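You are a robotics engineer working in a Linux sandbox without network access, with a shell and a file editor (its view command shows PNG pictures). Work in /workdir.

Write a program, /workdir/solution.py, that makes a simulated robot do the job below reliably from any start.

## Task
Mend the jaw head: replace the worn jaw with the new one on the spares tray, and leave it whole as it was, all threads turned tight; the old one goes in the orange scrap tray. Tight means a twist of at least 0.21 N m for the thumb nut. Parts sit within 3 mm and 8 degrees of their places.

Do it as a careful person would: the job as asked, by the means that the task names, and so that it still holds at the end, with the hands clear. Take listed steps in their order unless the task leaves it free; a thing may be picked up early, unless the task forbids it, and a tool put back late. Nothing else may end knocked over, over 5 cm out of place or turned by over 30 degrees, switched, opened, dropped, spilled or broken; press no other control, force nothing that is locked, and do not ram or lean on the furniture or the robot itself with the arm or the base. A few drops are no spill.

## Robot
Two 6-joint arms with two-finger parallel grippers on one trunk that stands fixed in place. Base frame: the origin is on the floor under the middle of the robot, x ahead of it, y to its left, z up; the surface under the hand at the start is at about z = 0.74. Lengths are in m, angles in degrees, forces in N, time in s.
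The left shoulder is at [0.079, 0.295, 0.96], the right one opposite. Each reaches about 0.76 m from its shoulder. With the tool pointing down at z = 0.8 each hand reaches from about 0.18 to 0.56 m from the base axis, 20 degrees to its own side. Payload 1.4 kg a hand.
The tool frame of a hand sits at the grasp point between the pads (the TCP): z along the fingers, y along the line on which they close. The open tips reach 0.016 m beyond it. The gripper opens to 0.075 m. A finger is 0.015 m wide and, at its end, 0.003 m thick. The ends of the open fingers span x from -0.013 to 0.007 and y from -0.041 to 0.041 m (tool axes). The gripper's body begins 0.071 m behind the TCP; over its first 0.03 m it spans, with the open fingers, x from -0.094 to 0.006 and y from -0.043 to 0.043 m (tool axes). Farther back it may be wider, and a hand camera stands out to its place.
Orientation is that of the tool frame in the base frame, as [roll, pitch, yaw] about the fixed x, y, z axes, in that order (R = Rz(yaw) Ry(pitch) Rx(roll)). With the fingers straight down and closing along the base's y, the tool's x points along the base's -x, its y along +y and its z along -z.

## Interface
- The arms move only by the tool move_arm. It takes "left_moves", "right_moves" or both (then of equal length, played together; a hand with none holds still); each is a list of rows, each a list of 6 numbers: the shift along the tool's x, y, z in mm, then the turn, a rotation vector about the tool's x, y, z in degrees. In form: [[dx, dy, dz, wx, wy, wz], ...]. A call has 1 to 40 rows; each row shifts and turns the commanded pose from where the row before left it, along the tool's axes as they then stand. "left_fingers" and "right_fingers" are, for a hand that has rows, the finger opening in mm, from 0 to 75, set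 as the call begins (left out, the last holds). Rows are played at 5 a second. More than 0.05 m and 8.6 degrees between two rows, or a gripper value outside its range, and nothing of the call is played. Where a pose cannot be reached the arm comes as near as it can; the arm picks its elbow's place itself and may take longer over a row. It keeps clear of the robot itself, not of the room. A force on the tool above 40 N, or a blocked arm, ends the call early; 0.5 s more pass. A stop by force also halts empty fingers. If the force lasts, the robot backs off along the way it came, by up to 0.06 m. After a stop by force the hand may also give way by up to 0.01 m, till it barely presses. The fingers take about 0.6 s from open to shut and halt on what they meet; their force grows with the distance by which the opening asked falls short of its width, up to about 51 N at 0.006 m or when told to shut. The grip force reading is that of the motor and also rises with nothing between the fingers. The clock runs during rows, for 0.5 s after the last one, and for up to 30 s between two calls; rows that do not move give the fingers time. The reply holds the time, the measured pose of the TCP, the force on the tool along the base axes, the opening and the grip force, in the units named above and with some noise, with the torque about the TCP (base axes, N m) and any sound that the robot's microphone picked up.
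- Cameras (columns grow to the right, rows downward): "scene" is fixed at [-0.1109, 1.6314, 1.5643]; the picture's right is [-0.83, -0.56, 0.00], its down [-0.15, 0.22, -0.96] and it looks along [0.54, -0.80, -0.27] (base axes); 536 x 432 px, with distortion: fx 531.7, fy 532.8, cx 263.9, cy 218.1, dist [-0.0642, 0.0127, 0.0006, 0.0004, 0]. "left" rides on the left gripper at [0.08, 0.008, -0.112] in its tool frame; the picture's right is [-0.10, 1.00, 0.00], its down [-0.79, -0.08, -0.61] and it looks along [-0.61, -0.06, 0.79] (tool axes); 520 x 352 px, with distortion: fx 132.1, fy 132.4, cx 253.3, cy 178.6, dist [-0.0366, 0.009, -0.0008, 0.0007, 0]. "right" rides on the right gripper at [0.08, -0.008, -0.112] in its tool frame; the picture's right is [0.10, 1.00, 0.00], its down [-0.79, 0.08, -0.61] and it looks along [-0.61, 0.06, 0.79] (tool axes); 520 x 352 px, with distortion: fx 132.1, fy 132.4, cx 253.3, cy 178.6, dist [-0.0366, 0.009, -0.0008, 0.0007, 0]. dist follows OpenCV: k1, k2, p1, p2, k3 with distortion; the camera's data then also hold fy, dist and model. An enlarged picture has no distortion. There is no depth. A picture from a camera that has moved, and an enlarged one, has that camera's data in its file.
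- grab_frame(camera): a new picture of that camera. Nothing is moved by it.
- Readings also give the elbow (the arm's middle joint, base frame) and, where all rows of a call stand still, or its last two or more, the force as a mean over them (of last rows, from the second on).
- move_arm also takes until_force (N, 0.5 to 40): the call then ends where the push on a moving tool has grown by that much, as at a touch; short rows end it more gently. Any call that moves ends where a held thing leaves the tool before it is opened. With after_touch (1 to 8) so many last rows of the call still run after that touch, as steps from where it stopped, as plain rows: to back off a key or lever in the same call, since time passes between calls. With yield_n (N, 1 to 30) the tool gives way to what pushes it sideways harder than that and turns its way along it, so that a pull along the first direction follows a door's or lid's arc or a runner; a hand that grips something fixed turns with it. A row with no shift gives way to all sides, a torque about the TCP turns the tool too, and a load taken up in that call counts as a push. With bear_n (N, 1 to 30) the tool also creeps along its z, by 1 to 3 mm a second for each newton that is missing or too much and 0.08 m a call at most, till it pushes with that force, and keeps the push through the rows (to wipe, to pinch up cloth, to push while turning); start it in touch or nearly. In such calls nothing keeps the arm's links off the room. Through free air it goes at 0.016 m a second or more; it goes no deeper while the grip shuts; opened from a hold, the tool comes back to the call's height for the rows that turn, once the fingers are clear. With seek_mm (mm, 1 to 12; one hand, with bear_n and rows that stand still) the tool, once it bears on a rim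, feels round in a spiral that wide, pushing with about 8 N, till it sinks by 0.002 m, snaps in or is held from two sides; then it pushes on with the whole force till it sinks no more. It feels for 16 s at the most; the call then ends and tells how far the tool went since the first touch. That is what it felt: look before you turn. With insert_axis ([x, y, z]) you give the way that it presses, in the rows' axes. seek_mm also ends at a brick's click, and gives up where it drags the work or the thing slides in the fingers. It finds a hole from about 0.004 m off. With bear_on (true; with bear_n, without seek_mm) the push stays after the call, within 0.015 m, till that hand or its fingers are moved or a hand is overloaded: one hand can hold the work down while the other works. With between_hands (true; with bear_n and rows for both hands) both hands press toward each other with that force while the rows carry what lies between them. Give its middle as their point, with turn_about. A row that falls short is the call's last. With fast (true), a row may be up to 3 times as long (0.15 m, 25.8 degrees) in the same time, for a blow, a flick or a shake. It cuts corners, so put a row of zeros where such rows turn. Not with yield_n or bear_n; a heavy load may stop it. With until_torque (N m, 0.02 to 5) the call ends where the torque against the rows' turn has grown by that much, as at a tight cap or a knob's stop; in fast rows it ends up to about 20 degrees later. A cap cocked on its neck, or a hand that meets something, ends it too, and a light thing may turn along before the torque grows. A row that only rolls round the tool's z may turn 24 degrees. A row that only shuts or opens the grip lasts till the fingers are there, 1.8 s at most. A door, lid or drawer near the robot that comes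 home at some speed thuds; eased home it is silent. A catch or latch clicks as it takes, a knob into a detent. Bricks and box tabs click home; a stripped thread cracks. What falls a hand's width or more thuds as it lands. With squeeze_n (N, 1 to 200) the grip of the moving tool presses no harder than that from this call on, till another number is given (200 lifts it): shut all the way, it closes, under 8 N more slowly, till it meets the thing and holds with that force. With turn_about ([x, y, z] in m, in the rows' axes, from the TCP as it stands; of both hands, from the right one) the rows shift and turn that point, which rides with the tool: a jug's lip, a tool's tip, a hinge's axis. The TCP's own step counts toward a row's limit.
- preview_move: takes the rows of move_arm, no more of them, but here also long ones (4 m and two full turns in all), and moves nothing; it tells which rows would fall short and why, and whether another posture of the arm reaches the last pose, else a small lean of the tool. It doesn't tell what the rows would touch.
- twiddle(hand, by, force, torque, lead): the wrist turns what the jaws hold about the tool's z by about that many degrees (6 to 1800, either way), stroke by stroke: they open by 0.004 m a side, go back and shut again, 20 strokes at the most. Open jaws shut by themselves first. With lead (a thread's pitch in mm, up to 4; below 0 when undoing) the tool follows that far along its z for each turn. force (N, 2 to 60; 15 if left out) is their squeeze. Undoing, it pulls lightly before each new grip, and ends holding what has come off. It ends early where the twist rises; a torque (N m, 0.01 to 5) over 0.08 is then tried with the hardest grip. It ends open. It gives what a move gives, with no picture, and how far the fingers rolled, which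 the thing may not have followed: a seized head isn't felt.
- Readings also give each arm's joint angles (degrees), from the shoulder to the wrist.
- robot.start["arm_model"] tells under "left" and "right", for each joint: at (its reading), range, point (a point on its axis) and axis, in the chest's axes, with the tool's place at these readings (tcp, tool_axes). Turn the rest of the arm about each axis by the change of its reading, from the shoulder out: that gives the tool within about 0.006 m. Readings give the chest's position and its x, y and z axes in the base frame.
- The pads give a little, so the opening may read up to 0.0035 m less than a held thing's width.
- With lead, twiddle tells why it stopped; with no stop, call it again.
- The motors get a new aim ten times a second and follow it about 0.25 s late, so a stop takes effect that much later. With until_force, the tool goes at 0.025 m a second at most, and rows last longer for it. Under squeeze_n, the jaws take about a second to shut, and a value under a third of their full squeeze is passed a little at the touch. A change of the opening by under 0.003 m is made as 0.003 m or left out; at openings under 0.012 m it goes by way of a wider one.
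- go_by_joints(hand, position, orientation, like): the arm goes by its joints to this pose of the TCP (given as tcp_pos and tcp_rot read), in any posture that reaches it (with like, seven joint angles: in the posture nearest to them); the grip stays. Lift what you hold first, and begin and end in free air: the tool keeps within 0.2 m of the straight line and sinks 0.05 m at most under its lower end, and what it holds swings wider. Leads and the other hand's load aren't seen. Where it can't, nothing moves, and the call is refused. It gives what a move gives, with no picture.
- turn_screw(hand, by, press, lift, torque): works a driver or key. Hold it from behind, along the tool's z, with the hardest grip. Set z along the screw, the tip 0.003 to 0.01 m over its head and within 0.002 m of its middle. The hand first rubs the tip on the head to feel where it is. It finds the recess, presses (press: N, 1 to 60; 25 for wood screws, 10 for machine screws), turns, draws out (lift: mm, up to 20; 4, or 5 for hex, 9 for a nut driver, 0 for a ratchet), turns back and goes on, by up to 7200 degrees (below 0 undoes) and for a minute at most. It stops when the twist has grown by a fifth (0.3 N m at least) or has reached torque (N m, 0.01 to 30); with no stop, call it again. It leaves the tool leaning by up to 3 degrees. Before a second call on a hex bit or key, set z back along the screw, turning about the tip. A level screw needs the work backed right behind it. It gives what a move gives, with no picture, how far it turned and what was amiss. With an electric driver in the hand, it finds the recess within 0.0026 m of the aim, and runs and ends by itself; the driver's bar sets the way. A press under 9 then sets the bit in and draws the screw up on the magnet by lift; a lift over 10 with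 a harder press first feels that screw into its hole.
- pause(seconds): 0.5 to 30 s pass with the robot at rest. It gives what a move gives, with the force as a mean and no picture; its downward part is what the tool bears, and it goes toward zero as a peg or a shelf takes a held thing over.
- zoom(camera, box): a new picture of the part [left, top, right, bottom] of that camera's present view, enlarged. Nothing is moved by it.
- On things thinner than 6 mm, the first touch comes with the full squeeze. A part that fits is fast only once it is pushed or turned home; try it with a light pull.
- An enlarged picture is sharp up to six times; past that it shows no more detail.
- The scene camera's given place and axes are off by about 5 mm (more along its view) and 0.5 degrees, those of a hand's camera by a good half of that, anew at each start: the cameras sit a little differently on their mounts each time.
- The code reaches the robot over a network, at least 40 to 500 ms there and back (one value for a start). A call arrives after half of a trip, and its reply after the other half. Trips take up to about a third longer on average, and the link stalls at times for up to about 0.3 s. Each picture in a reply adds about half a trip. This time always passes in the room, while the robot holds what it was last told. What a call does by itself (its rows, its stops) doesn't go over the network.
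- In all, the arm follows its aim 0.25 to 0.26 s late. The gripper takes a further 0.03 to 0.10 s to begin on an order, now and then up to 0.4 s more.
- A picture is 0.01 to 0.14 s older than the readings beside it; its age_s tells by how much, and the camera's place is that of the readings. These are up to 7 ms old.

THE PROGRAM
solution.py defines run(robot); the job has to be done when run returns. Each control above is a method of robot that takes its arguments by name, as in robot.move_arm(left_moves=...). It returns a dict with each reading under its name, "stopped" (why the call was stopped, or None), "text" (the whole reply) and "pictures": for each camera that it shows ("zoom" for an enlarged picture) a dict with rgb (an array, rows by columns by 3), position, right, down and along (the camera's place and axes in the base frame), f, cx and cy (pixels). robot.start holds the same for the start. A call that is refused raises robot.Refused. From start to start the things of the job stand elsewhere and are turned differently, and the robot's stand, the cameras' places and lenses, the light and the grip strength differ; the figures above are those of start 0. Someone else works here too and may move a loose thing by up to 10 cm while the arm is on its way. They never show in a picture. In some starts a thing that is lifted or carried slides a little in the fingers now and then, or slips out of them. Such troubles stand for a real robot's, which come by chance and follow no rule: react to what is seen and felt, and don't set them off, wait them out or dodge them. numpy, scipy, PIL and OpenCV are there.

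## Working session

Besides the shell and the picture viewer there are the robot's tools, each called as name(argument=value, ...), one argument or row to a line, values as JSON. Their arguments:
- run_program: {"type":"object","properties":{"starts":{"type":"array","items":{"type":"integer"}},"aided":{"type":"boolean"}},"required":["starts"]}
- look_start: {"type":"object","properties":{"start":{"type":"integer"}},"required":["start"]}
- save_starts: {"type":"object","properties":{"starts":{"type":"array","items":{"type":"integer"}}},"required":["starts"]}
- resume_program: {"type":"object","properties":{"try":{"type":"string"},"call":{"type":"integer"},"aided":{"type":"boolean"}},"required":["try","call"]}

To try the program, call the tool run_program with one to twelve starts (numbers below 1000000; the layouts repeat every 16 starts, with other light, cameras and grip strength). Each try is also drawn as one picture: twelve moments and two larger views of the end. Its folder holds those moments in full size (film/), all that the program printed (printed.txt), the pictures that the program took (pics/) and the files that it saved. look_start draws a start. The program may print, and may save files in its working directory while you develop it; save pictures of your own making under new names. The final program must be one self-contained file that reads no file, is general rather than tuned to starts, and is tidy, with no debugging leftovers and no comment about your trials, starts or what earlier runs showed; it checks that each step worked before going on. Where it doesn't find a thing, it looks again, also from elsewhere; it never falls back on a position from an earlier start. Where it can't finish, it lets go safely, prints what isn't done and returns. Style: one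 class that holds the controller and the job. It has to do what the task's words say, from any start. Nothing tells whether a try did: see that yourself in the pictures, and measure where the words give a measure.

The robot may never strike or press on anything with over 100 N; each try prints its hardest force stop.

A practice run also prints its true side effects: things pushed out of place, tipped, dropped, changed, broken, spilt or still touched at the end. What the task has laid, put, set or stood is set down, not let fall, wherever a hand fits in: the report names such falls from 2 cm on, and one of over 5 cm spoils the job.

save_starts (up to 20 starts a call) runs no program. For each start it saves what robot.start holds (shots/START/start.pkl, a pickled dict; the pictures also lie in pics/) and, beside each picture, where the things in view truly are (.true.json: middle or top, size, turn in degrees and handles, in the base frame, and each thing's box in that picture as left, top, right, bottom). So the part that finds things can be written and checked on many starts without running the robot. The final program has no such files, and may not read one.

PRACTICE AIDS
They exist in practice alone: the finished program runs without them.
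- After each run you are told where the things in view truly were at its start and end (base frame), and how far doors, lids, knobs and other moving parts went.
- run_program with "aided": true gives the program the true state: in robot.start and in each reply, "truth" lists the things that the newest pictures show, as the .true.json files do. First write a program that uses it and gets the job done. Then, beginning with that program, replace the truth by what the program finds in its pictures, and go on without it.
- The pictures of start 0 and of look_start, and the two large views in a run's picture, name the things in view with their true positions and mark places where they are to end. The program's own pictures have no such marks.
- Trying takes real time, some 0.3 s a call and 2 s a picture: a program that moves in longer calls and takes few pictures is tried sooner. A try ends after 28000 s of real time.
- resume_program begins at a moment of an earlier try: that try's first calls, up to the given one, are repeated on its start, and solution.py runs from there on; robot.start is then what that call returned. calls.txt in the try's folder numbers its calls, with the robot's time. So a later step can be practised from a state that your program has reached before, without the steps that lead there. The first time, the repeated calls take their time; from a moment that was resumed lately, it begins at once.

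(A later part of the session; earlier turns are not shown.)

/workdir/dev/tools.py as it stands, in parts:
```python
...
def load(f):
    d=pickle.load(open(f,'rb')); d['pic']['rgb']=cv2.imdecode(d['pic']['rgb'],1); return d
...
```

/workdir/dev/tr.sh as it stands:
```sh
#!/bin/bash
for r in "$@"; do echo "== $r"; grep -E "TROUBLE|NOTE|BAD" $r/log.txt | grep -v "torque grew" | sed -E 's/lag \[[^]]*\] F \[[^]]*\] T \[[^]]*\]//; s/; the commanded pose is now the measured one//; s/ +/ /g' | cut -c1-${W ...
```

```bash
cd /workdir; grep -n "STEP\|TROUBLE\|CHECKPOINT" runs/035_start2035/log.txt | cut -c1-160; awk '/STEP 7/{f=1} f{print NR": "$0} /TROUBLE the new/{exit}' runs/035_start2035/log.txt | cut -c1-230 | head -120
```

```text
2:   0.0 STEP 0 find the head and the trays
54:  74.8 CHECKPOINT 1 call 42 real 71
55:  74.8 STEP 1 find the new jaw
66:  96.7 CHECKPOINT 2 call 51 real 98
67:  96.7 STEP 2 take the right thumb nut off
110: 356.6 CHECKPOINT 3 call 143 real 346
111: 356.6 STEP 3 take the left thumb nut off
184: 702.7 CHECKPOINT 4 call 298 real 675
185: 702.7 STEP 4 take the funnel bridge off
199: 742.7 CHECKPOINT 5 call 312 real 709
200: 742.7 STEP 5 take the cam ring off
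214: 781.3 CHECKPOINT 6 call 326 real 740
215: 781.3 STEP 6 tell which jaw is worn
222: 795.4 CHECKPOINT 7 call 330 real 749
223: 795.4 STEP 7 take the worn jaw out
236: 819.3 CHECKPOINT 7t1 call 339 real 767
237: 819.3 TROUBLE the worn jaw slipped out of the fingers
349:1169.5 CHECKPOINT 8 call 406 real 1220
350:1169.5 STEP 8 put the new jaw in
436:1302.9 CHECKPOINT 8t2 call 468 real 1369
437:1302.9 TROUBLE the new jaw cannot be lined up
518:1420.5 CHECKPOINT 8t3 call 525 real 1501
519:1420.5 TROUBLE the new jaw cannot be lined up
597:1533.3 CHECKPOINT 8t4 call 580 real 1626
598:1533.3 TROUBLE the new jaw cannot be lined up
679:1651.3 CHECKPOINT 8t5 call 637 real 1756
680:1651.3 TROUBLE the new jaw cannot be lined up
758:1763.9 CHECKPOINT 8t6 call 692 real 1886
759:1763.9 TROUBLE the new jaw cannot be lined up
840:1881.4 CHECKPOINT 8t7 call 749 real 2022
841:1881.4 TROUBLE the new jaw cannot be lined up
919:1994.0 CHECKPOINT 8t8 call 804 real 2153
920:1994.0 TROUBLE the new jaw cannot be lined up
1001:2112.3 TROUBLE the new jaw cannot be lined up
223:  795.4 STEP 7 take the worn jaw out
224:  795.4 plan worn jaw right 180.0 20.0 [ 120.   -304.5     4.     -0.     -0.   -166.44] True
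225:  802.3 head right 0.93 558 [ 0.52 -0.19 -0.15 -0.03  0.15 -0.02]
226:  802.3    pic d065_head
227:  807.6 descent [ 0.38 -0.87 -0.81 -0.21  0.04 -0.06]
228:  807.6 head right 0.92 487 [-0.81  0.25 -0.15  0.06 -0.11 -0.02]
229:  807.6    pic d066_head
230:  812.4 descent [-0.03 -0.73  0.7  -0.   -0.01 -0.11]
231:  812.4 head right 0.92 493 [ 0.46 -0.34 -0.12  0.01 -0.07 -0.01]
232:  812.4    pic d067_head
233:  812.4 round tool [-24.1  -24.07  53.59] lag [-0.02 -0.44  0.42 -0.   -0.01 -0.07] F [-1.3, -0.4, -0.1] T [0.02, 0.02, 0.02] gap 38.4 0.1
234:  817.4 lifted tool [-25.   -24.69  66.72] lag [-0.41 -0.56 -4.73 -0.07  0.16 -0.01] F [-0.3, 0.0, -1.9] T [-0.02, -0.02, 0.01] gap 19.6 54.0
235:  819.3 NOTE tool [-15.07 -37.21 138.97] lag [ 2.71  5.05  6.21  1.29 -0.91  0.11] F [1.6, 0.7, 0.5] T [-0.02, -0.01, -0.02] gap 0.0 37.5 stopped in row 7 (right hand): the held thing left the tool; the commanded pose is now t
236:  819.3 CHECKPOINT 7t1 call 339 real 767
237:  819.3 TROUBLE the worn jaw slipped out of the fingers
238:  831.1    pic d068_scan
239:  831.1 rough 0.91 [  6.97 -42.02  81.67  42.57 100.75 100.27]
240:  831.1 rough 0.87 [-43.49 -47.65  55.89 -84.69  35.63 -34.44]
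241:  831.1 rough 0.82 [-51.35 -30.18  85.05 -90.7   -1.27  -1.91]
242:  831.1 rough 0.63 [-46.48  16.95  15.02 -71.01 -67.05 -67.96]
243:  831.1 rough 0.57 [-3.52 41.18 82.8  69.17 69.06 68.92]
244:  831.1 rough 0.76 [  -0.05   67.9    91.75 -118.71   16.    119.41]
245:  831.1    pic d069_search_worn_jaw
246:  831.1 found worn jaw [(0.71, 115, array([ 19., -24.,  77.]), 90), (0.76, 88, array([40., -1., 46.]), 91), (0.71, 84, array([36., -5., 41.]), 91), (0.71, 59, array([39., -2., 47.]), 90)] level [(0.61, 105), (0.69, 87), (0.69,
247:  831.1    pic d070_found_worn_jaw
248:  831.1 found worn jaw [(0.7, 89, array([-34., -45.,  75.]), 152)] level [(0.64, 105), (0.61, 89), (0.59, 92), (0.64, 97), (0.53, 77)]
249:  831.1    pic d071_found_worn_jaw
250:  831.1 found worn jaw [(0.73, 83, array([-51.,  34.,  38.]), 154)] level [(0.45, 117), (0.6, 88), (0.61, 85), (0.52, 92), (0.62, 76)]
251:  831.1    pic d072_found_worn_jaw
252:  831.1 found worn jaw [(0.7, 86, array([-51.,  34.,  36.]), 161)] level [(0.46, 104), (0.0, 0), (0.0, 0), (0.58, 66), (0.55, 31)]
253:  831.1    pic d073_found_worn_jaw
254:  888.7 confirm [(0.5, 123), (0.47, 89), (0.42, 88), (0.49, 57)] [  6.22 -12.96  76.22  36.15  86.26 -35.09]
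255:  888.7    pic d074_confirm_worn_jaw
256:  895.6 confirm [(0.39, 93), (0.49, 45), (0.56, 43), (0.53, 47)] [27.29 18.82 40.21 90.53 25.3  46.76]
257:  895.6    pic d075_confirm_worn_jaw
258:  901.5 confirm [(0.38, 80)] [ -49.04   27.8    55.76 -113.56 -118.66  -34.57]
259:  901.5    pic d076_confirm_worn_jaw
260:  908.4 confirm [(0.34, 61)] [ -50.37   26.59   51.06 -114.66 -117.8   -34.11]
261:  908.4    pic d077_confirm_worn_jaw
262:  914.1    pic d078_scan
263:  914.1 rough 0.8 [  2.6   72.21  15.5  -67.13  71.49  70.01]
264:  914.1 rough 0.73 [-39.41 -31.05  29.02  40.52 100.86  99.07]
265:  914.1 rough 0.75 [ 1.52 54.81 54.42 -0.1  -0.18 89.87]
266:  914.1 rough 0.69 [ 42.47  33.54  85.62  69.63 -69.85 -68.83]
267:  914.1 rough 0.64 [-13.36  81.35  11.09  75.27 -59.07 -58.03]
268:  914.1 rough 0.62 [-41.37  32.37  81.48  69.05  70.04  69.12]
269:  914.1    pic d079_search_worn_jaw
270:  914.1 found worn jaw [(0.75, 78, array([-1., -5., 80.]), 111)] level [(0.76, 58), (0.39, 18), (0.45, 31), (0.84, 37), (0.9, 31)]
271:  914.1    pic d080_found_worn_jaw
272:  914.1 found worn jaw [(0.77, 107, array([-24., -30.,  47.]), 119), (0.76, 93, array([-24., -29.,  46.]), 61), (0.73, 99, array([-22., -28.,  45.]), 90), (0.7, 108, array([-22., -32.,  49.]), 115)] level [(0.59, 117), (0.73, 
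273:  914.1    pic d081_found_worn_jaw
274:  914.1 found worn jaw [] level [(0.34, 102), (0.31, 74), (0.35, 72), (0.37, 86), (0.39, 69)]
275:  914.1    pic d082_found_worn_jaw
276:  914.1 found worn jaw [] level [(0.32, 114), (0.46, 105), (0.45, 124), (0.49, 117), (0.48, 117)]
277:  914.1    pic d083_found_worn_jaw
278:  973.0 confirm [(0.64, 84), (0.46, 111), (0.64, 77), (0.57, 113)] [-39.05 -10.44  48.11 117.57  39.46  33.1 ]
279:  973.0    pic d084_confirm_worn_jaw
280:  979.2 confirm [(0.62, 96), (0.62, 112), (0.74, 98), (0.69, 105)] [-36.02 -47.75  49.27 -35.68  84.68  36.97]
281:  979.2    pic d085_confirm_worn_jaw
282:  985.5 confirm [(0.5, 88)] [ -17.25  -12.93   84.71 -116.68   27.25  -59.16]
283:  985.5    pic d086_confirm_worn_jaw
284:  991.6 confirm [(0.55, 76)] [ -21.29   -7.99   82.88 -116.81   29.78  -59.25]
285:  991.6    pic d087_confirm_worn_jaw
286:  997.9    pic d088_scan
287:  997.9 rough 0.79 [-136.98  -50.45   20.89   -0.1   -91.43    0.03]
288:  997.9 rough 0.82 [ -56.59   22.83   51.41   -1.24    4.62 -133.66]
289:  997.9 rough 0.77 [-134.69  -83.16    6.29  -69.71  -70.52   69.35]
290:  997.9 rough 0.73 [-69.11 -82.81  32.73  70.59  70.21  69.66]
291:  997.9 rough 0.93 [ -48.14   28.98   76.51   -0.75    1.51 -132.54]
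292:  997.9 rough 0.6 [-79.27 -54.34  33.62 -68.32  70.63  70.28]
293:  997.9 rough 0.59 [-74.29  46.33  18.84  -0.05  -0.05  74.85]
294:  997.9    pic d089_search_worn_jaw
295:  997.9 found worn jaw [] level [(0.33, 91), (0.46, 78), (0.4, 89), (0.37, 95), (0.46, 79)]
296:  997.9    pic d090_found_worn_jaw
297:  997.9 found worn jaw [] level [(0.46, 65), (0.47, 51), (0.49, 45), (0.42, 64), (0.44, 52)]
298:  997.9    pic d091_found_worn_jaw
299:  997.9 found worn jaw [(0.75, 72, array([-158.,  -92.,   32.]), 169), (0.72, 45, array([-165.,  -97.,   34.]), 166)] level [(0.59, 37), (0.62, 42), (0.0, 0), (0.68, 25), (0.64, 39)]
300:  997.9    pic d092_found_worn_jaw
301:  997.9 found worn jaw [] level [(0.31, 115), (0.55, 89), (0.5, 94), (0.39, 97), (0.54, 76)]
302:  997.9    pic d093_found_worn_jaw
303: 1042.8 confirm [(0.55, 60), (0.43, 61)] [-153.15  -88.73   41.71    0.8   170.66  -10.7 ]
304: 1042.8    pic d094_confirm_worn_jaw
305: 1049.7 confirm [(0.63, 76), (0.67, 72)] [-161.79  -91.83   51.91    1.9   171.53  -11.21]
306: 1049.7    pic d095_confirm_worn_jaw
307: 1056.2 patch spares tray [ -71.88 -276.77    0.      0.      0.    125.54] [141.69 120.07] True
308: 1056.2 patch scrap tray [ 121.09 -303.43    0.      0.      0.     91.33] [148.88 114.7 ] True
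309: 1056.2    pic d096_scan
310: 1056.2 rough 0.67 [-20.81 -93.96  29.62 -69.33 -70.02  68.68]
311: 1056.2 rough 0.64 [  -6.71 -124.64   70.21   70.25   69.11   71.06]
312: 1056.2 rough 0.86 [ -29.72 -126.16   91.64  -90.5   -52.6   -90.56]
313: 1056.2    pic d097_search_worn_jaw
314: 1056.2 found worn jaw [] level [(0.32, 102), (0.64, 74), (0.57, 87), (0.4, 72), (0.58, 73)]
315: 1056.2    pic d098_found_worn_jaw
316: 1056.2 found worn jaw [] level [(0.46, 107), (0.61, 90), (0.59, 98), (0.59, 91), (0.64, 92)]
317: 1056.2    pic d099_found_worn_jaw
318: 1056.2 found worn jaw [] level [(0.88, 25), (0.81, 27), (0.59, 39), (1.0, 20), (1.0, 19)]
319: 1056.2    pic d100_found_worn_jaw
320: 1091.5    pic d101_scan
321: 1091.5 rough 0.7 [ -8.68  58.43  20.8   99.72 -40.22 100.99]
322: 1091.5 rough 0.81 [ 46.35 102.81  93.88 -34.11  85.55  34.79]
323: 1091.5    pic d102_search_worn_jaw
324: 1091.5 found worn jaw [] level [(0.49, 69), (0.71, 49), (0.74, 35), (0.64, 44), (0.64, 75)]
325: 1091.5    pic d103_found_worn_jaw
326: 1091.5 found worn jaw [(0.85, 53, array([122., 209.,  23.]), 161), (0.86, 49, array([121., 209.,  23.]), 93), (0.89, 44, array([106., 186.,  41.]), 87), (0.73, 69, array([121., 208.,  23.]), 87)] level [(0.36, 11), (0.73, 33)
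327: 1091.5    pic d104_found_worn_jaw
328: 1120.1 confirm [(0.6, 15), (0.5, 14), (0.26, 46), (0.71, 24)] [140.4  222.05  15.5   45.95 -75.02  19.92]
329: 1120.1    pic d105_confirm_worn_jaw
330: 1127.1 confirm [(0.36, 81), (0.29, 78), (0.3, 76), (0.29, 107)] [ 132.92  212.38   34.46   61.28 -158.12  -23.1 ]
331: 1127.1    pic d106_confirm_worn_jaw
332: 1133.8 patch scrap tray [ 120.  -301.5    0.     0.     0.    90. ] [148.5 115.5] True
333: 1133.8    pic d107_scan
334: 1133.8 rough 0.76 [ 51.58  43.91  30.74 -52.37  91.71 -90.56]
335: 1133.8 rough 0.59 [ 217.1  -123.72   18.22   82.07  -64.21   77.34]
336: 1133.8 rough 0.75 [ 289.22  -77.02   15.87  127.68    0.41 -126.81]
337: 1133.8 rough 0.7 [ 55.84  14.83  84.96 -87.74  23.57 -23.53]
338: 1133.8    pic d108_search_worn_jaw
339: 1133.8 found worn jaw [(0.72, 82, array([ 26., -38.,  78.]), 139), (0.73, 69, array([ 44., -19.,  61.]), 161), (0.71, 65, array([ 42., -22.,  66.]), 11), (0.71, 65, array([ 42., -22.,  67.]), 169)] level [(0.69, 26), (0.49, 5
340: 1133.8    pic d109_found_worn_jaw
341: 1133.8 found worn jaw [(0.82, 79, array([ 197., -141.,   32.]), 110), (0.83, 72, array([ 194., -142.,   35.]), 115), (0.82, 74, array([ 196., -141.,   33.]), 116), (0.81, 74, array([ 196., -142.,   34.]), 101)] level [(0.54, 
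342: 1133.8    pic d110_found_worn_jaw
```

```bash
cd /workdir && grep -h " descent " runs/035_start*/log.txt | tr -d '[]' | awk '{print $5}' | sort -n | awk '{a[NR]=$1} END{print NR, a[1], a[int(NR*.05)], a[int(NR/2)], a[int(NR*.95)], a[NR-2], a[NR-1], a[NR]}'; dev/tr.sh runs/035_start*
```

```text
171 -4.13 -1.47 0.01 1.5 3.63 3.92 4.22
== runs/035_start2020
== runs/035_start2021
 399.9 NOTE tool [ -3.43 -71.76 134.31] gap 0.0 43.7 stopped in row 4 (left hand): the held thing left the tool
 399.9 TROUBLE the right thumb nut slipped out of the fingers
1626.4 NOTE tool [-18.32 179.96 90.62] gap 0.0 39.0 stopped in row 4 (left hand): the held thing left the tool
1626.4 TROUBLE the left thumb nut slipped out of the fingers
== runs/035_start2022
1016.2 TROUBLE the cam ring is not where it was
== runs/035_start2023
== runs/035_start2024
== runs/035_start2025
 889.3 NOTE tool [ -6.44 -57.5 143.59] gap 0.0 42.8 stopped in row 8 (right hand): the held thing left the tool
 889.3 TROUBLE the worn jaw slipped out of the fingers
2244.1 NOTE tool [-149.01 9.17 119.46] gap 0.0 43.5 stopped in row 6 (left hand): the held thing left the tool
2244.1 TROUBLE the worn jaw slipped out of the fingers
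== runs/035_start2026
== runs/035_start2027
 726.5 NOTE tool [-130.87 181.1 133.66] gap 0.0 37.2 heard: thud stopped in row 18 (left hand): the held thing left the tool
 726.5 TROUBLE the funnel bridge slipped out of the fingers
== runs/035_start2028
== runs/035_start2029
== runs/035_start2030
1175.3 TROUBLE the funnel bridge is not where it was
== runs/035_start2035
 819.3 NOTE tool [-15.07 -37.21 138.97] gap 0.0 37.5 stopped in row 7 (right hand): the held thing left the tool
 819.3 TROUBLE the worn jaw slipped out of the fingers
1302.9 TROUBLE the new jaw cannot be lined up
1420.5 TROUBLE the new jaw cannot be lined up
1533.3 TROUBLE the new jaw cannot be lined up
1651.3 TROUBLE the new jaw cannot be lined up
1763.9 TROUBLE the new jaw cannot be lined up
1881.4 TROUBLE the new jaw cannot be lined up
1994.0 TROUBLE the new jaw cannot be lined up
2112.3 TROUBLE the new jaw cannot be lined up
```

```bash
cd /workdir && sed -n 342,372p runs/035_start2035/log.txt | cut -c1-250; grep -n "line up" runs/035_start2035/log.txt | head -14 | cut -c1-150; R=runs/035_start2035; python3 dev/sheet.py /tmp/a.png 3 0.9 $R/d068_scan.jpg $R/d069*.jpg $R/d071*.jpg $R/d079*.jpg $R/d081*.jpg $R/d085*.jpg $R/d110*.jpg $R/d111*.jpg $R/d112*.jpg; cat dev/sheet.py
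```

```text
1133.8    pic d110_found_worn_jaw
1133.8 found worn jaw [(0.71, 72, array([250., -67.,  24.]), 146)] level [(0.56, 27), (0.0, 4), (0.0, 4), (0.55, 42), (0.3, 10)]
1133.8    pic d111_found_worn_jaw
1133.8 found worn jaw [] level [(0.38, 16), (0.54, 13), (0.71, 14), (0.57, 28), (0.47, 19)]
1133.8    pic d112_found_worn_jaw
1169.5 confirm [(0.68, 40), (0.77, 39), (0.6, 58), (0.58, 60)] [ 175.1  -159.16   46.82   74.09  129.89   92.07]
1169.5    pic d113_confirm_worn_jaw
1169.5 CHECKPOINT 8 call 406 real 1220
1169.5 STEP 8 put the new jaw in
1169.5 plan new jaw right -0.0 -10.0 [-240.  -45.    0.    0.    0.  -10.] False
1177.1 measure new jaw 0.93 111 [-1.37 -0.69  0.54 -0.01  0.22  0.01] at [ -76.83 -279.44    4.82   -0.92    0.07   34.72]
1177.1    pic d114_new_jaw
1182.3 descent [-0.07 -0.57 -0.77 -0.01 -0.04  0.08]
1182.3 measure new jaw 0.88 127 [-0.18  0.26 -0.36  0.09  0.38  0.37] at [ -77.12 -279.33    4.45   -0.94    0.47   35.09]
1182.3    pic d115_new_jaw
1182.3 round tool [ -73.95 -277.38   36.7 ] lag [-0.04 -0.34 -0.46 -0.01 -0.02  0.05] F [-0.4, 0.5, -0.7] T [0.03, 0.01, 0.03] gap 37.8 0.1
1186.9 lifted tool [ -75.69 -277.59   52.93] lag [-1.56 -0.41 -1.77 -0.27  0.29  0.02] F [-0.5, 0.1, -2.4] T [-0.04, -0.03, -0.02] gap 19.6 54.5
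1198.2 measure new jaw 0.9 97 [ 0.33 -0.23  0.69  0.17 -0.78 -0.09] at [-238.96  -44.87   25.79    0.3    -0.73  -10.3 ]
1198.2    pic d116_new_jaw
1202.2 down tool [-236.34  -44.74   32.81] lag [ 0.27  0.88  9.25  0.11  0.   -0.06] F [-1.1, -1.3, 4.4] T [-0.16, 0.0, 0.0] gap 19.6 53.9
1210.0 measure new jaw 0.94 118 [-0.6  -0.18 -1.22 -0.03  0.28  0.24] at [-239.66  -44.31    0.43   -0.01    0.28   -9.82]
1210.0    pic d117_new_jaw
1210.0 plan new jaw right 180.0 20.0 [ -21.21  -21.21   20.     -0.     -0.   -135.  ] True
1221.5 measure new jaw 0.91 108 [-2.59 -0.72 -0.33 -0.26  0.   -0.06] at [-242.33  -44.58    0.12   -0.27    0.3    -9.88]
1221.5    pic d118_new_jaw
1226.8 descent [ 0.22 -0.3   0.63 -0.03  0.02 -0.03]
1226.8 measure new jaw 0.94 107 [-0.1   0.61  0.48  0.44  0.11 -0.27] at [-242.32  -43.96    0.6     0.18    0.38  -10.15]
1226.8    pic d119_new_jaw
1226.8 round tool [-238.5   -45.34   33.47] lag [ 0.13 -0.18  0.38 -0.02  0.01 -0.02] F [-0.3, 0.0, 0.6] T [0.04, 0.01, -0.01] gap 38.6 0.1
1231.4 lifted tool [-239.05  -47.3    47.99] lag [-0.18 -1.85 -3.41 -0.3   0.08 -0.06] F [0.4, 0.7, -2.2] T [-0.03, -0.02, -0.01] gap 19.6 54.3
1241.9 head right 0.96 408 [-0.83  0.93  0.65  0.09 -0.36  0.14]
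380:1247.5 line up [11.23  1.22 15.56  0.11 -1.82 -0.53]
385:1252.7 line up [11.44  1.35 15.17  0.42 -1.58 -0.38]
390:1257.7 line up [11.57  1.41 15.37  0.47 -1.72 -0.05]
395:1262.8 line up [11.84  1.59 15.14  0.27 -1.44  0.02]
400:1267.8 line up [11.8   1.49 15.22  0.37 -1.52 -0.07]
405:1272.8 line up [11.78  1.41 15.22  0.35 -1.78  0.01]
410:1277.8 line up [11.75  1.26 15.24  0.32 -1.52 -0.05]
415:1282.8 line up [11.65  1.1  15.36  0.32 -1.59 -0.02]
420:1287.8 line up [11.81  1.11 15.25 -0.02 -1.43  0.19]
425:1292.9 line up [11.72  0.95 15.12 -0.19 -1.76 -0.04]
430:1297.9 line up [12.04  1.14 14.58 -0.25 -1.4   0.16]
435:1302.9 line up [11.94  0.94 14.52  0.22 -1.59 -0.07]
462:1365.0 line up [ 9.98  1.98 15.58  0.69 -1.73 -0.36]
467:1370.0 line up [10.14  1.87 15.64  0.57 -1.6  -0.57]
import sys
from PIL import Image
def sheet(names,out,c=3,scale=1.0):
    ims=[Image.open(n) if isinstance(n,str) else Image.fromarray(n) for n in names]
    w=int(max(i.size[0] for i in ims)*scale); h=int(max(i.size[1] for i in ims)*scale)
    r=(len(ims)+c-1)//c
    W=Image.new('RGB',(w*c,h*r))
    for j,i in enumerate(ims): W.paste(i.resize((int(i.size[0]*scale),int(i.size[1]*scale)),Image.LANCZOS),((j%c)*w,(j//c)*h))
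    W.save(out)
if __name__=='__main__':
    sheet(sys.argv[4:],sys.argv[1],int(sys.argv[2]),float(sys.argv[3]))
```

View /tmp/a.png

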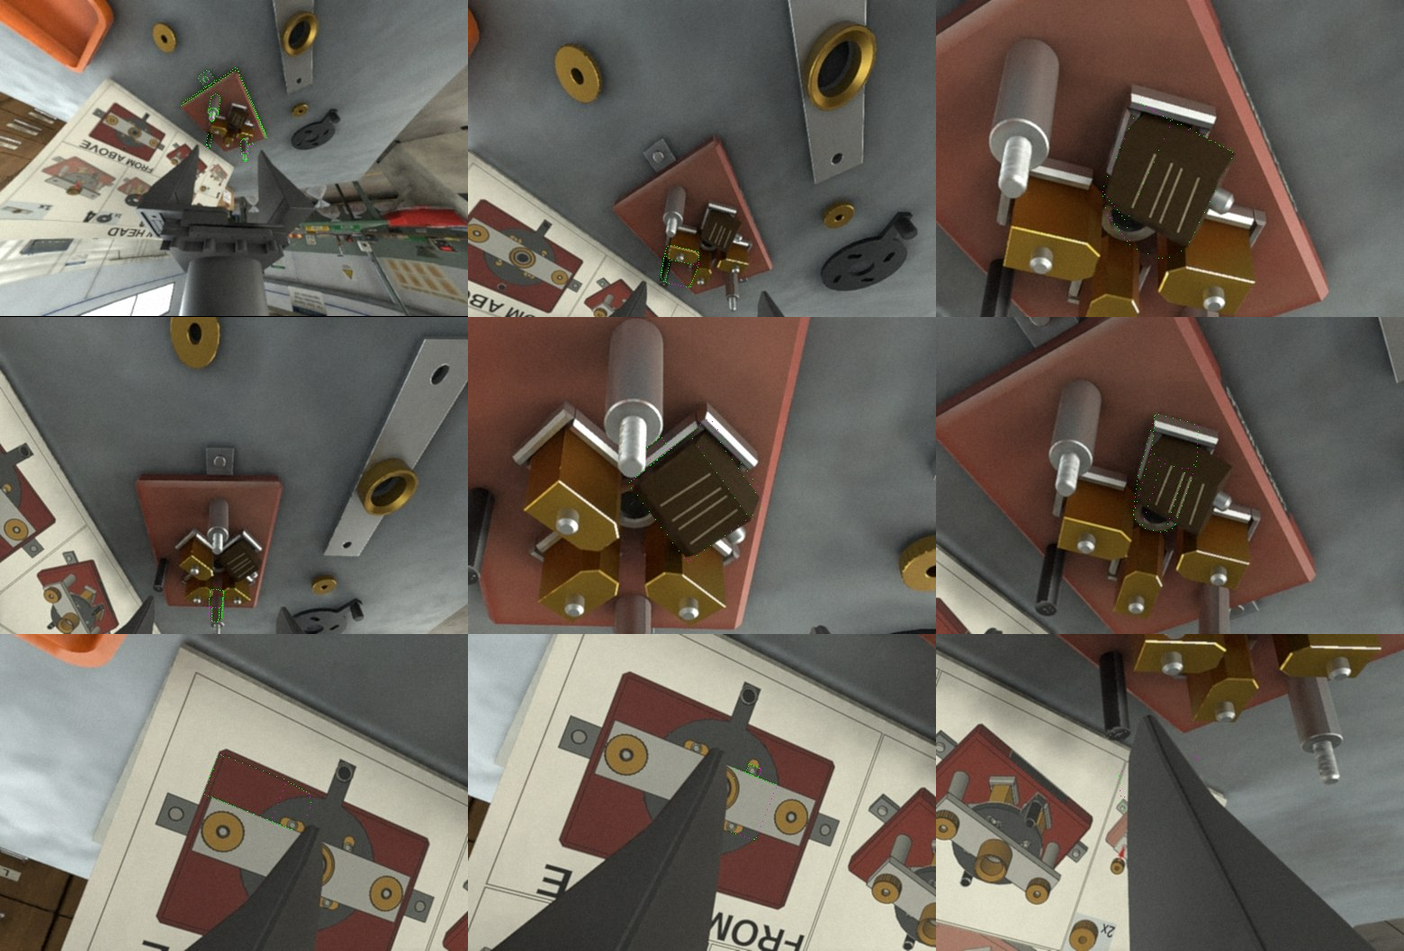

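```bash
cd /workdir; cp dev/job.py dev/job_035.py; cp dev/vis.py dev/vis_035.py; cp dev/parts.py dev/parts_035.py; cat dev/vis.py
```

```text
"""Mends the jaw head: takes it apart, swaps the worn jaw for the spare one, rebuilds it and scraps the old jaw.

The hand cameras fit edge models of the parts. Looks at the head also give the errors of each arm and of its camera.
A part that has been moved or has slipped out of the fingers is searched for and taken up again.
"""
from functools import lru_cache, partial
from itertools import islice, takewhile
from types import SimpleNamespace

import cv2
import numpy as np
from scipy.optimize import least_squares
from scipy.spatial import ConvexHull
from scipy.spatial.transform import Rotation


# ---------------------------------------------------------------- rigid motions (4 x 4, mm)

def frame(p=(0, 0, 0), yaw=0.0, R=None):
    """The pose at p that is turned by yaw about z, or else as the matrix R says."""
    c, s = np.cos(np.radians(yaw)), np.sin(np.radians(yaw))
    T = np.array([[c, -s, 0, p[0]], [s, c, 0, p[1]], [0, 0, 1, p[2]], [0, 0, 0, 1]], float)
    if R is not None:
        T[:3, :3] = R
    return T


def turn(rotvec):
    return frame(R=cv2.Rodrigues(np.radians(np.array(rotvec, float)))[0])


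def inv(T):
    return frame(-T[:3, :3].T @ T[:3, 3], R=T[:3, :3].T)


def apply(T, points):
    return np.asarray(points, float) @ T[:3, :3].T + T[:3, 3]


def twist(T):
    """Shift (mm) and rotation vector (degrees) of T."""
    return np.r_[T[:3, 3], Rotation.from_matrix(T[:3, :3]).as_rotvec(degrees=True)]


def untwist(v):
    return frame(v[:3]) @ turn(v[3:])


def raised(T, height):
    return frame([0, 0, height]) @ T


def heading(T):
    return np.degrees(np.arctan2(T[1, 0], T[0, 0]))


def lean(T):
    """The angle between the pose's z and the vertical."""
    return np.degrees(np.arccos(np.clip(T[2, 2], -1, 1)))


def tipped(T, point, rotvec):
    """The pose turned about an outer point."""
    return frame(point) @ turn(rotvec) @ frame(-np.asarray(point)) @ T


def levelled(T, middle):
    """The pose turned about its point middle so that its steepest axis is plumb."""
    k = np.abs(T[2, :3]).argmax()
    swing = np.cross(T[:3, k] * np.sign(T[2, k]), [0, 0, 1])
    size = np.linalg.norm(swing) + 1e-12
    return tipped(T, apply(T, middle), swing / size * np.degrees(np.arcsin(size)))


def unit(v):
    return v / np.linalg.norm(v)


def wrap(angle, period=360.0):
    return (angle + period / 2) % period - period / 2


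# ---------------------------------------------------------------- shapes

def rect(x0, x1, y0, y1):
    return np.array([[x0, y0], [x1, y0], [x1, y1], [x0, y1]], float)


def ngon(x, y, r, n=16):
    a = np.arange(n) * 2 * np.pi / n
    return np.c_[x + r * np.cos(a), y + r * np.sin(a)]


def segment(a, b, n=None, step=3.0):
    """Edge samples (point, tangent) along a straight edge."""
    a, b = np.array(a, float), np.array(b, float)
    length = np.linalg.norm(b - a)
    n = n or max(2, int(length / step))
    return np.c_[a + np.outer((np.arange(n) + .5) / n, b - a), np.tile((b - a) / length, (n, 1))]


def loop(poly, z, n=None, step=3.0):
    """Edge samples round a level polygon."""
    return np.vstack([segment([*a, z], [*b, z], n, step) for a, b in zip(poly, np.roll(poly, -1, 0))])


def uprights(poly, z0, z1, n=3):
    """Edge samples up the corners of a prism."""
    return np.vstack([segment([*a, z0], [*a, z1], n) for a in poly])


def circle(x, y, r, z, n=24):
    """Edge samples round a level circle."""
    a = (np.arange(n) + .5) * 2 * np.pi / n
    c, s, o = np.cos(a), np.sin(a), np.zeros(n)
    return np.c_[x + r * c, y + r * s, z + o, -s, c, o]


def prism(poly, z0, z1):
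    """Half spaces (normal, offset) of an upright convex prism."""
    d = np.roll(poly, -1, 0) - poly
    n = np.c_[d[:, 1], -d[:, 0]] / np.linalg.norm(d, axis=1)[:, None]
    return np.vstack([np.c_[n, np.zeros(len(n)), (n * poly).sum(1)], [0, 0, 1, z1], [0, 0, -1, -z0]])


def shape(edges=(), rods=(), solids=()):
    """Sharp edges, upright cylinders (x, y, r, z0, z1) and the convex solids that hide things."""
    solids = list(solids) + [prism(ngon(x, y, r), z0, z1) for x, y, r, z0, z1 in rods]
    return dict(edges=np.vstack(edges) if len(edges) else np.zeros((0, 6)), rods=list(rods), solids=solids)


def moved_solids(solids, T):
    return [np.c_[s[:, :3] @ T[:3, :3].T, s[:, 3] + s[:, :3] @ T[:3, :3].T @ T[:3, 3]] for s in solids]


def merge(*placed):
    """One shape out of (shape, upright pose) pairs."""
    edges, rods, solids = [], [], []
    for s, T in placed:
        edges.append(np.c_[apply(T, s['edges'][:, :3]), s['edges'][:, 3:] @ T[:3, :3].T])
        rods += [(*apply(T, [x, y, 0])[:2], r, z0 + T[2, 3], z1 + T[2, 3]) for x, y, r, z0, z1 in s['rods']]
        solids += moved_solids(s['solids'], T)
    return dict(edges=np.vstack(edges), rods=rods, solids=solids)


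def outline(s, eye, n=5):
    """The shape's edge samples, with the cylinders' flanks as seen from eye."""
    rows = [s['edges']]
    for x, y, r, z0, z1 in s['rods']:
        d = eye[:2] - [x, y]
        half = np.arccos(min(1.0, r / np.linalg.norm(d)))
        for a in np.arctan2(d[1], d[0]) + np.array([half, -half]):
            u, v = x + r * np.cos(a), y + r * np.sin(a)
            rows.append(segment([u, v, z0], [u, v, z1], n))
    return np.vstack(rows)


def hidden(points, eye, solids, slack=0.35):
    """Which points have one of the solids between them and the eye."""
    if not solids or not len(points):
        return np.zeros(len(points), bool)
    planes = np.vstack(solids).astype(np.float32)
    first = np.cumsum([0] + [len(s) for s in solids[:-1]])
    room = planes[:, 3] - np.float32(slack) - points.astype(np.float32) @ planes[:, :3].T
    rate = (eye - points).astype(np.float32) @ planes[:, :3].T
    rate[np.abs(rate) < 1e-6] = 1e-6
    t = room / rate
    enter = np.maximum.reduceat(np.where(rate < 0, t, 0), first, axis=1)
    leave = np.minimum.reduceat(np.where(rate > 0, t, 1), first, axis=1)
    return (np.minimum(leave, 1) > np.maximum(enter, 0)).any(1)


def any_within(points, solids):
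    return any((points @ s[:, :3].T < s[:, 3]).all(1).any() for s in solids)


def prism_corners(poly, z0, z1):
    return np.array([[x, y, z] for x, y in poly for z in (z0, z1)], float)


def box_of(s):
    """The lowest and the highest corner of a shape that stands on z = 0."""
    return np.array([[*s['edges'][:, :2].min(0), 0], s['edges'][:, :3].max(0)])


def box_distance(points, pose, box):
    local = apply(inv(pose), points)
    return np.linalg.norm(local - np.clip(local, *box), axis=-1)


def lattice(radius, step):
    """Level shifts on a square grid within the radius."""
    ticks = np.arange(-(radius // step), radius // step + 1) * step
    return np.array([(x, y, 0) for x in ticks for y in ticks if np.hypot(x, y) <= radius + 1e-6], float)


# ---------------------------------------------------------------- pictures

def camera_pose(pic):
    R = Rotation.from_matrix(np.c_[pic['right'], pic['down'], pic['along']]).as_matrix()
    return frame(np.array(pic['position']) * 1000, R=R)


def pixels(pic, P):
    """Pixels of points that are given in the camera's frame."""
    z = np.maximum(P[..., 2], 1e-3)
    x, y = P[..., 0] / z, P[..., 1] / z
    if pic.get('dist') is not None:
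        k1, k2, p1, p2, k3 = pic['dist']
        r2 = np.minimum(x * x + y * y, 9.0)
        g = 1 + r2 * (k1 + r2 * (k2 + r2 * k3))
        x, y = x * g + 2 * p1 * x * y + p2 * (r2 + 2 * x * x), y * g + p1 * (r2 + 2 * y * y) + 2 * p2 * x * y
    return np.stack([pic['cx'] + pic['f'] * x, pic['cy'] + pic.get('fy', pic['f']) * y], -1)


def inside(pic, uv, margin=3):
    h, w = pic['rgb'].shape[:2]
    return (uv[..., 0] > margin) & (uv[..., 0] < w - 1 - margin) & (uv[..., 1] > margin) & (uv[..., 1] < h - 1 - margin)


def tones(pic):
    """Brightness and two colour differences, on a scale on which dark edges count too."""
    if 'tones' not in pic:
        r, g, b = cv2.split(np.log(cv2.GaussianBlur(pic['rgb'].astype(np.float32), (0, 0), 0.7) + 25))
        pic['tones'] = cv2.merge([(r + 2 * g + b) / 4, r - g, 0.7 * (g - b)])
        pic['grain'] = 0.008 + 1.2 * np.percentile(np.linalg.norm(np.diff(pic['tones'], axis=1), axis=2), 50)
    return pic['tones']


def sample(image, uv):
    uv = uv.astype(np.float32)
    return cv2.remap(image, uv[..., 0], uv[..., 1], cv2.INTER_LINEAR, borderMode=cv2.BORDER_REPLICATE)


def project_edges(pic, T, edges):
    """Pixels, unit normals and camera-frame points of edge samples; T leads into the camera's frame."""
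    P = apply(T, edges[:, :3])
    uv = pixels(pic, P)
    t = pixels(pic, P + 0.1 * edges[:, 3:] @ T[:3, :3].T) - uv
    t /= np.linalg.norm(t, axis=1)[:, None] + 1e-12
    return uv, np.c_[t[:, 1], -t[:, 0]], P


def edge_pull(pic, uv, normal, sigma):
    """For each sample: the way along its normal to the edge nearby (pixels), and how clear that edge is (0..1)."""
    step = 0.5 if sigma < 2 else 1.0
    reach = int(np.ceil((2.5 * sigma + 1.5) / step))
    s = np.arange(-reach, reach + 1) * step
    along = np.c_[-normal[:, 1], normal[:, 0]]
    line = uv[:, None] + normal[:, None] * s[None, :, None]
    profile = sum(sample(tones(pic), line + k * along[:, None]) for k in (-3, -1.5, 0, 1.5, 3)) / 5
    slope = np.linalg.norm(profile[:, 2:] - profile[:, :-2], axis=2) / (2 * step)
    a, b, c = slope[:, :-2], slope[:, 1:-1], slope[:, 2:]
    place = s[2:-2] + step * np.clip((a - c) / np.minimum(2 * (a - 2 * b + c), -1e-9), -.5, .5)
    peaks = ((b >= a) & (b > c)) * b ** 4 / (b ** 4 + pic['grain'] ** 4)
    weight = peaks * np.sqrt(b / 0.06) * np.exp(-0.5 * (place / sigma) ** 2)
    total = weight.sum(1)
    return (weight * place).sum(1) / (total + 1e-9), total / (total + 0.25)


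def seen_edges(pic, T, s, blockers=()):
    """The shape's edge samples that are in plain view; blockers are solids in the camera's frame."""
    eye = inv(T)[:3, 3]
    edges = outline(s, eye)
    P = apply(T, edges[:, :3])
    sight = edges[:, :3] - eye
    endwise = np.abs((sight * edges[:, 3:]).sum(1)) > 0.97 * np.linalg.norm(sight, axis=1)
    edges = edges[(P[:, 2] > 15) & inside(pic, pixels(pic, P), 5) & ~endwise]
    edges = edges[~hidden(edges[:, :3], eye, s['solids'])]
    return edges[~hidden(apply(T, edges[:, :3]), np.zeros(3), list(blockers))]


def refine(shots, T, blockers=(), reach=6.0, give=(10, 10, 10, 5, 5, 5), anchor=None):
    """Fits the pose T (shape to camera) to the edges in (picture, shape) pairs.

    reach: how far to look for an edge at first (pixels).
    give: how far (mm, degrees, in the shape's axes) the pose may be expected to lie from the anchor.
    Returns the pose, the share of the samples that lie on an edge, and their number."""
    anchor = T if anchor is None else anchor
    prior = np.diag(1 / np.array(give, float) ** 2)
    nudges = [untwist(0.01 * d) for d in np.eye(6)]
    sigmas = [*np.geomspace(reach, 1, int(np.ceil(3 * np.log(reach))) + 1), 1.0]
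    for k, sigma in enumerate(sigmas):
        if k % 3 == 0 or k == len(sigmas) - 1:
            visible = [(pic, seen_edges(pic, T, s, blockers)) for pic, s in shots]
            visible = [(pic, edges) for pic, edges in visible if len(edges)]
            if not visible:
                return T, 0.0, 0
        for _ in range(2):
            rows, pulls = [], []
            for pic, edges in visible:
                uv, normal, _ = project_edges(pic, T, edges)
                pulls.append(edge_pull(pic, uv, normal, sigma))
                shifted = [pixels(pic, apply(T @ d, edges[:, :3])) - uv for d in nudges]
                rows.append(np.stack([(shift * normal).sum(1) * 100 for shift in shifted], 1))
            J, (pull, clear) = np.vstack(rows), np.hstack(pulls)
            w = clear / (1 + (pull / sigma) ** 2) / (2 * sigma) ** 2
            off = twist(inv(anchor) @ T)
            T = T @ untwist(np.linalg.solve(J.T @ (J * w[:, None]) + prior, J.T @ (w * pull) - prior @ off))
    return T, float(np.mean((clear > 0.3) & (np.abs(pull) < 1.2))), len(pull)


def merit(fit):
    """How much speaks for a fit (pose, share, count)."""
    return (fit[1] - 0.5) * fit[2]


def quality(fit):
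    """A fit's share, discounted where it rests on few samples."""
    return fit[1] * fit[2] / (fit[2] + 15)


def edge_maps(pic, spread):
    """For eight directions of the normal: how near each pixel lies to a clear edge of that direction (0..1)."""
    t = cv2.GaussianBlur(tones(pic), (0, 0), 0.8)
    gx, gy = cv2.Sobel(t, -1, 1, 0) / 8, cv2.Sobel(t, -1, 0, 1) / 8
    c, s, power = (gx * gx - gy * gy).sum(2), (2 * gx * gy).sum(2), (gx * gx + gy * gy).sum(2)
    norm = np.hypot(c, s) + 1e-12
    strength = power / (power + (1.5 * pic['grain']) ** 2)
    disc = cv2.getStructuringElement(cv2.MORPH_ELLIPSE, (2 * spread + 1,) * 2)
    maps = []
    for a in np.arange(8) * np.pi / 4:
        match = np.maximum(0, (c * np.cos(a) + s * np.sin(a)) / norm) ** 3 * strength
        maps.append(cv2.GaussianBlur(cv2.dilate(match.astype(np.float32), disc), (0, 0), 0.7 * spread))
    maps = np.array(maps)
    return maps - 0.5 * maps.mean(0)


def shrunk(pic, scale):
    rgb = cv2.resize(pic['rgb'], None, fx=scale, fy=scale, interpolation=cv2.INTER_AREA)
    return dict(rgb=rgb, f=pic['f'] * scale, cx=(pic['cx'] + .5) * scale - .5, cy=(pic['cy'] + .5) * scale - .5)


def search(pic, view, s, guesses, shifts, step, blockers, keep, colour):
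    """Shifts each guessed pose (world) about; gives the poses whose edges match best.

    view leads from the world into the camera's frame. With a colour, only edges at that colour count."""
    depth = max(40.0, (view @ guesses[0])[2, 3])
    spread = int(np.clip(round(0.4 * step * pic['f'] / depth), 1, 6))
    maps = edge_maps(pic, spread)
    if colour:
        maps *= cv2.dilate(colours(pic)[colour].astype(np.uint8), np.ones((2 * spread + 5,) * 2))
    h, w = maps.shape[1:]
    found = []
    for guess in guesses:
        edges = seen_edges(pic, view @ guess, s, blockers)
        if len(edges) < 20:
            continue
        _, normal, P = project_edges(pic, view @ guess, edges[::max(1, len(edges) // 200)])
        way = np.round(np.arctan2(normal[:, 1], normal[:, 0]) * 8 / np.pi).astype(int) % 8
        uv = pixels(pic, P + (shifts @ view[:3, :3].T)[:, None])
        u, v = np.clip(uv[..., 0] + .5, 0, w - 1).astype(int), np.clip(uv[..., 1] + .5, 0, h - 1).astype(int)
        score = (maps[way, v, u] * inside(pic, uv)).mean(1)
        found += [(score[i], frame(shifts[i]) @ guess) for i in np.argsort(-score)[:12]]
    best = []
    for _, T in sorted(found, key=lambda f: -f[0])[:600 + 20 * keep]:
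        gaps = [twist(inv(B) @ T) for B in best]
        if all(np.linalg.norm(g[:3]) > 2.1 * step or np.linalg.norm(g[3:]) > 25 for g in gaps):
            best.append(T)
            if len(best) == keep:
                break
    return best


def colours(pic):
    """Masks of the colours that matter here, judged against the grey of the table."""
    if 'colours' not in pic:
        r, g, b = cv2.split(np.log(cv2.GaussianBlur(pic['rgb'].astype(np.float32), (0, 0), 0.8) + 6))
        warm, yellow = r - g, g - b
        grey = (np.abs(warm) < 0.2) & (np.abs(yellow) < 0.25)
        if grey.mean() > 0.1:
            warm, yellow = warm - np.median(warm[grey]), yellow - np.median(yellow[grey])
        pic['colours'] = dict(reddish=warm > 0.35,
                              red=(warm > 0.35) & (yellow < 0.55 * warm),
                              orange=(warm > 0.55) & (yellow > 0.55 * warm) & (yellow < 1.8 * warm),
                              brass=(yellow > 0.4) & (warm > 0.05) & (warm < 0.62 * yellow),
                              green=(warm < -0.3) & (yellow > 0.1))
    return pic['colours']


def plain(pic):
    """Mask of the pixels that are smooth and nearly grey, as the bare table is."""
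    t = cv2.GaussianBlur(tones(pic), (0, 0), 1.0)
    slope = np.hypot(cv2.Sobel(t, -1, 1, 0), cv2.Sobel(t, -1, 0, 1)).max(2) / 8
    return (slope < 0.022) & ~np.any(list(colours(pic).values()), axis=0)


def plan_view(pic, camera, image, middle, half, cell, z):
    """The image as seen from above on the plane at height z, and which cells the picture covers."""
    ticks = np.arange(-half, half + cell / 2, cell)
    grid = np.stack(np.broadcast_arrays(middle[0] + ticks[:, None], middle[1] + ticks[None, :], float(z)), -1)
    P = apply(inv(camera), grid)
    uv = pixels(pic, P)
    seen = inside(pic, uv, 1) & (P[..., 2] > 0.3 * np.linalg.norm(P, axis=-1))
    return sample(image.astype(np.float32), uv), seen, grid


def patches(pic, camera, colour, middle, half, heights, cell, join):
    """The patches of a colour that show at all these heights: pose (x along the longer side), sides and area (mm2)."""
    views = [plan_view(pic, camera, colours(pic)[colour], middle, half, cell, z) for z in heights]
    mask = np.all([(image > 0.5) & seen for image, seen, _ in views], axis=0)
    count, labels = cv2.connectedComponents(cv2.dilate(mask.astype(np.uint8), np.ones((int(join / cell) | 1,) * 2)))
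    for k in range(1, count):
        cells = views[0][2][(labels == k) & mask][:, :2].astype(np.float32)
        (x, y), sides, angle = cv2.minAreaRect(cells)
        pose = frame([x, y, 0], angle + 90 * (sides[1] > sides[0]))
        yield pose, np.sort(sides)[::-1] + cell / 2, len(cells) * cell ** 2


# ---------------------------------------------------------------- kinematics

def forward(arm, q):
    """Tool pose in the base frame for six joint angles, and its Jacobian (per degree)."""
    T, axes, points = np.eye(4), [], []
    for axis, point, angle in zip(arm.axes, arm.points, q - arm.rest):
        axes.append(T[:3, :3] @ axis)
        points.append(apply(T, point))
        step = turn(axis * angle)
        step[:3, 3] = point - step[:3, :3] @ point
        T = T @ step
    T = T @ arm.tcp
    axes = np.array(axes)
    return T, np.vstack([np.radians(np.cross(axes, T[:3, 3] - np.array(points))).T, axes.T])


def difference(A, B):
    """Shift and turn (about the pose's own point, in the outer axes) that lead from pose B to pose A."""
    return np.r_[A[:3, 3] - B[:3, 3], twist(frame(R=A[:3, :3] @ B[:3, :3].T))[3:]]


def nudged(T, d):
    """The pose changed by a difference."""
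    return frame(T[:3, 3] + d[:3], R=turn(d[3:])[:3, :3] @ T[:3, :3])


def inverse(arm, T, q, low=-np.inf, high=np.inf):
    """Joint angles near q and within the bounds for a tool pose, and by how much (mm) they miss it."""
    q, scale = np.clip(np.array(q, float), low, high), np.array([1, 1, 1, 3, 3, 3])
    for _ in range(25):
        now, J = forward(arm, q)
        error, J = difference(T, now) * scale, J * scale[:, None]
        if np.linalg.norm(error) < 0.02:
            return q, 0.0
        for _ in range(2):
            step = np.linalg.solve(J.T @ J + 0.01 * np.eye(6), J.T @ error)
            J = J * ~((q <= low) & (step < 0) | (q >= high) & (step > 0))
        if np.abs(step).max() < 1e-3:
            break
        q = np.clip(q + step * min(1, 25 / np.abs(step).max()), low, high)
    return q, np.linalg.norm(error)


def halved(arm, start, end):
    """The joint angles end, after as many in between as keep each step within what one row may do."""
    step = twist(inv(forward(arm, start)[0]) @ forward(arm, end)[0])
    if np.linalg.norm(step[:3]) < 48 and np.linalg.norm(step[3:]) < 8.5:
        return [end]
    return halved(arm, start, (start + end) / 2) + halved(arm, (start + end) / 2, end)


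def pointing(point, yaw, tilt, pad=(1, 0, 10)):
    """Tool pose with the pads at the point, the camera behind as seen along yaw, and the fingers tilted forward."""
    return frame(point, yaw) @ turn([0, -tilt, 0]) @ frame(R=np.diag([-1., 1, -1])) @ frame(-np.array(pad, float))


def bearing(T):
    """The yaw of a tool pose, as pointing takes it."""
    return np.degrees(np.arctan2(-T[0, 1], T[1, 1]))


def tilt_of(T):
    """The tilt of a tool pose, as pointing takes it."""
    z = frame(yaw=-bearing(T))[:3, :3] @ T[:3, 2]
    return np.degrees(np.arctan2(z[0], -z[2]))
```

```bash
cd /workdir && cat dev/tools.py dev/again.py dev/ed.py; ls runs/*/d*search_worn*.pkl runs/*/d*found_worn*.pkl 2>/dev/null | cut -d/ -f2 | sort | uniq -c; python3 - <<'E'
import pickle
d=pickle.load(open('runs/035_start2035/d081_found_worn_jaw.pkl','rb'))
print(d.keys()); print([t for t in (d['truth'] if isinstance(d['truth'],list) else sum(d['truth'].values(),[])) if 'worn' in str(t)][:1])
E
```

```text
import pickle, sys
sys.path.insert(0,'/workdir/dev')
from job import *
from PIL import Image, ImageDraw
np.set_printoptions(precision=2, suppress=True, linewidth=200)
def load(f):
    d=pickle.load(open(f,'rb')); d['pic']['rgb']=cv2.imdecode(d['pic']['rgb'],1); return d
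def plan(d,z,half,cell=0.2,mid=(0,0),yaw=0,gamma=0.6,T=None):
    cam=inv(frame(yaw=yaw))@inv(d['T'] if T is None else T)
    img,seen,grid=plan_view(d['pic'],cam,d['pic']['rgb'],mid,half,cell,z)
    img=(255*(img/255)**gamma*seen[...,None]).astype(np.uint8)   # rows = x, cols = y
    im=Image.fromarray(np.ascontiguousarray(img.transpose(1,0,2)[::-1])); dr=ImageDraw.Draw(im,'RGBA'); n=im.size[0]
    for v in range(-200,201,5):
        u=(v-mid[0]+half)/cell; w=n-1-(v-mid[1]+half)/cell; a=110 if v%10==0 else 40
        dr.line([(u,0),(u,n)],fill=(0,255,255,a)); dr.line([(0,w),(n,w)],fill=(0,255,255,a))
        if v%10==0: dr.text((u+2,2),str(v),fill=(255,255,0,255)); dr.text((2,w),str(v),fill=(255,255,0,255))
    return im
def overlay(pic,T,s,blockers=(),scale=2,gamma=0.7):
    img=cv2.resize((255*(pic['rgb']/255.)**gamma).astype(np.uint8),None,fx=scale,fy=scale,interpolation=cv2.INTER_CUBIC); E=seen_edges(pic,T,s,blockers)
    if len(E):
        uv,nn,P=project_edges(pic,T,E); pull,c=edge_pull(pic,uv,nn,1.0)
        for (u,v),ok in zip(uv,(c>.3)&(abs(pull)<1.2)): cv2.circle(img,(int((u+.5)*scale),int((v+.5)*scale)),1,(0,255,0) if ok else (255,0,255),-1)
    return Image.fromarray(img)
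def sheet(ims,cols,out='/tmp/s.png'):
    w=max(i.size[0] for i in ims); h=max(i.size[1] for i in ims); S=Image.new('RGB',(w*cols,h*((len(ims)+cols-1)//cols)))
    for k,i in enumerate(ims): S.paste(i,((k%cols)*w,(k//cols)*h))
    S.save(out)
@guarded
def run(robot):
    job = Dbg(robot, BLOB); job.troubles = 0; job.step_number = FIRST
    job.carry_out('regroup', job.regroup, 2); job.run(FIRST)
class Ed:
    def __init__(s,f): s.f='/workdir/dev/'+f; s.t=open(s.f).read()
    def rep(s,a,b):
        assert s.t.count(a)==1,(s.t.count(a),a)
        s.t=s.t.replace(a,b)
    def between(s,a,b,new):
        i=s.t.index(a); k=s.t.index(b,i); s.t=s.t[:i]+new+s.t[k:]
    def __enter__(s): return s
    def __exit__(s,e,*a):
        if e is None: open(s.f,'w').write(s.t)
     21 035_start2025
     27 035_start2035
dict_keys(['pic', 'T', 'blockers', 'cams', 'mounts', 'truth'])
[{'name': 'worn jaw', 'centre': [0.505, -0.201, 0.777], 'size': [0.034, 0.02, 0.043], 'yaw': 180.0, 'tilt': 67, 'foot_top_z': [0.76, 0.795]}]
```

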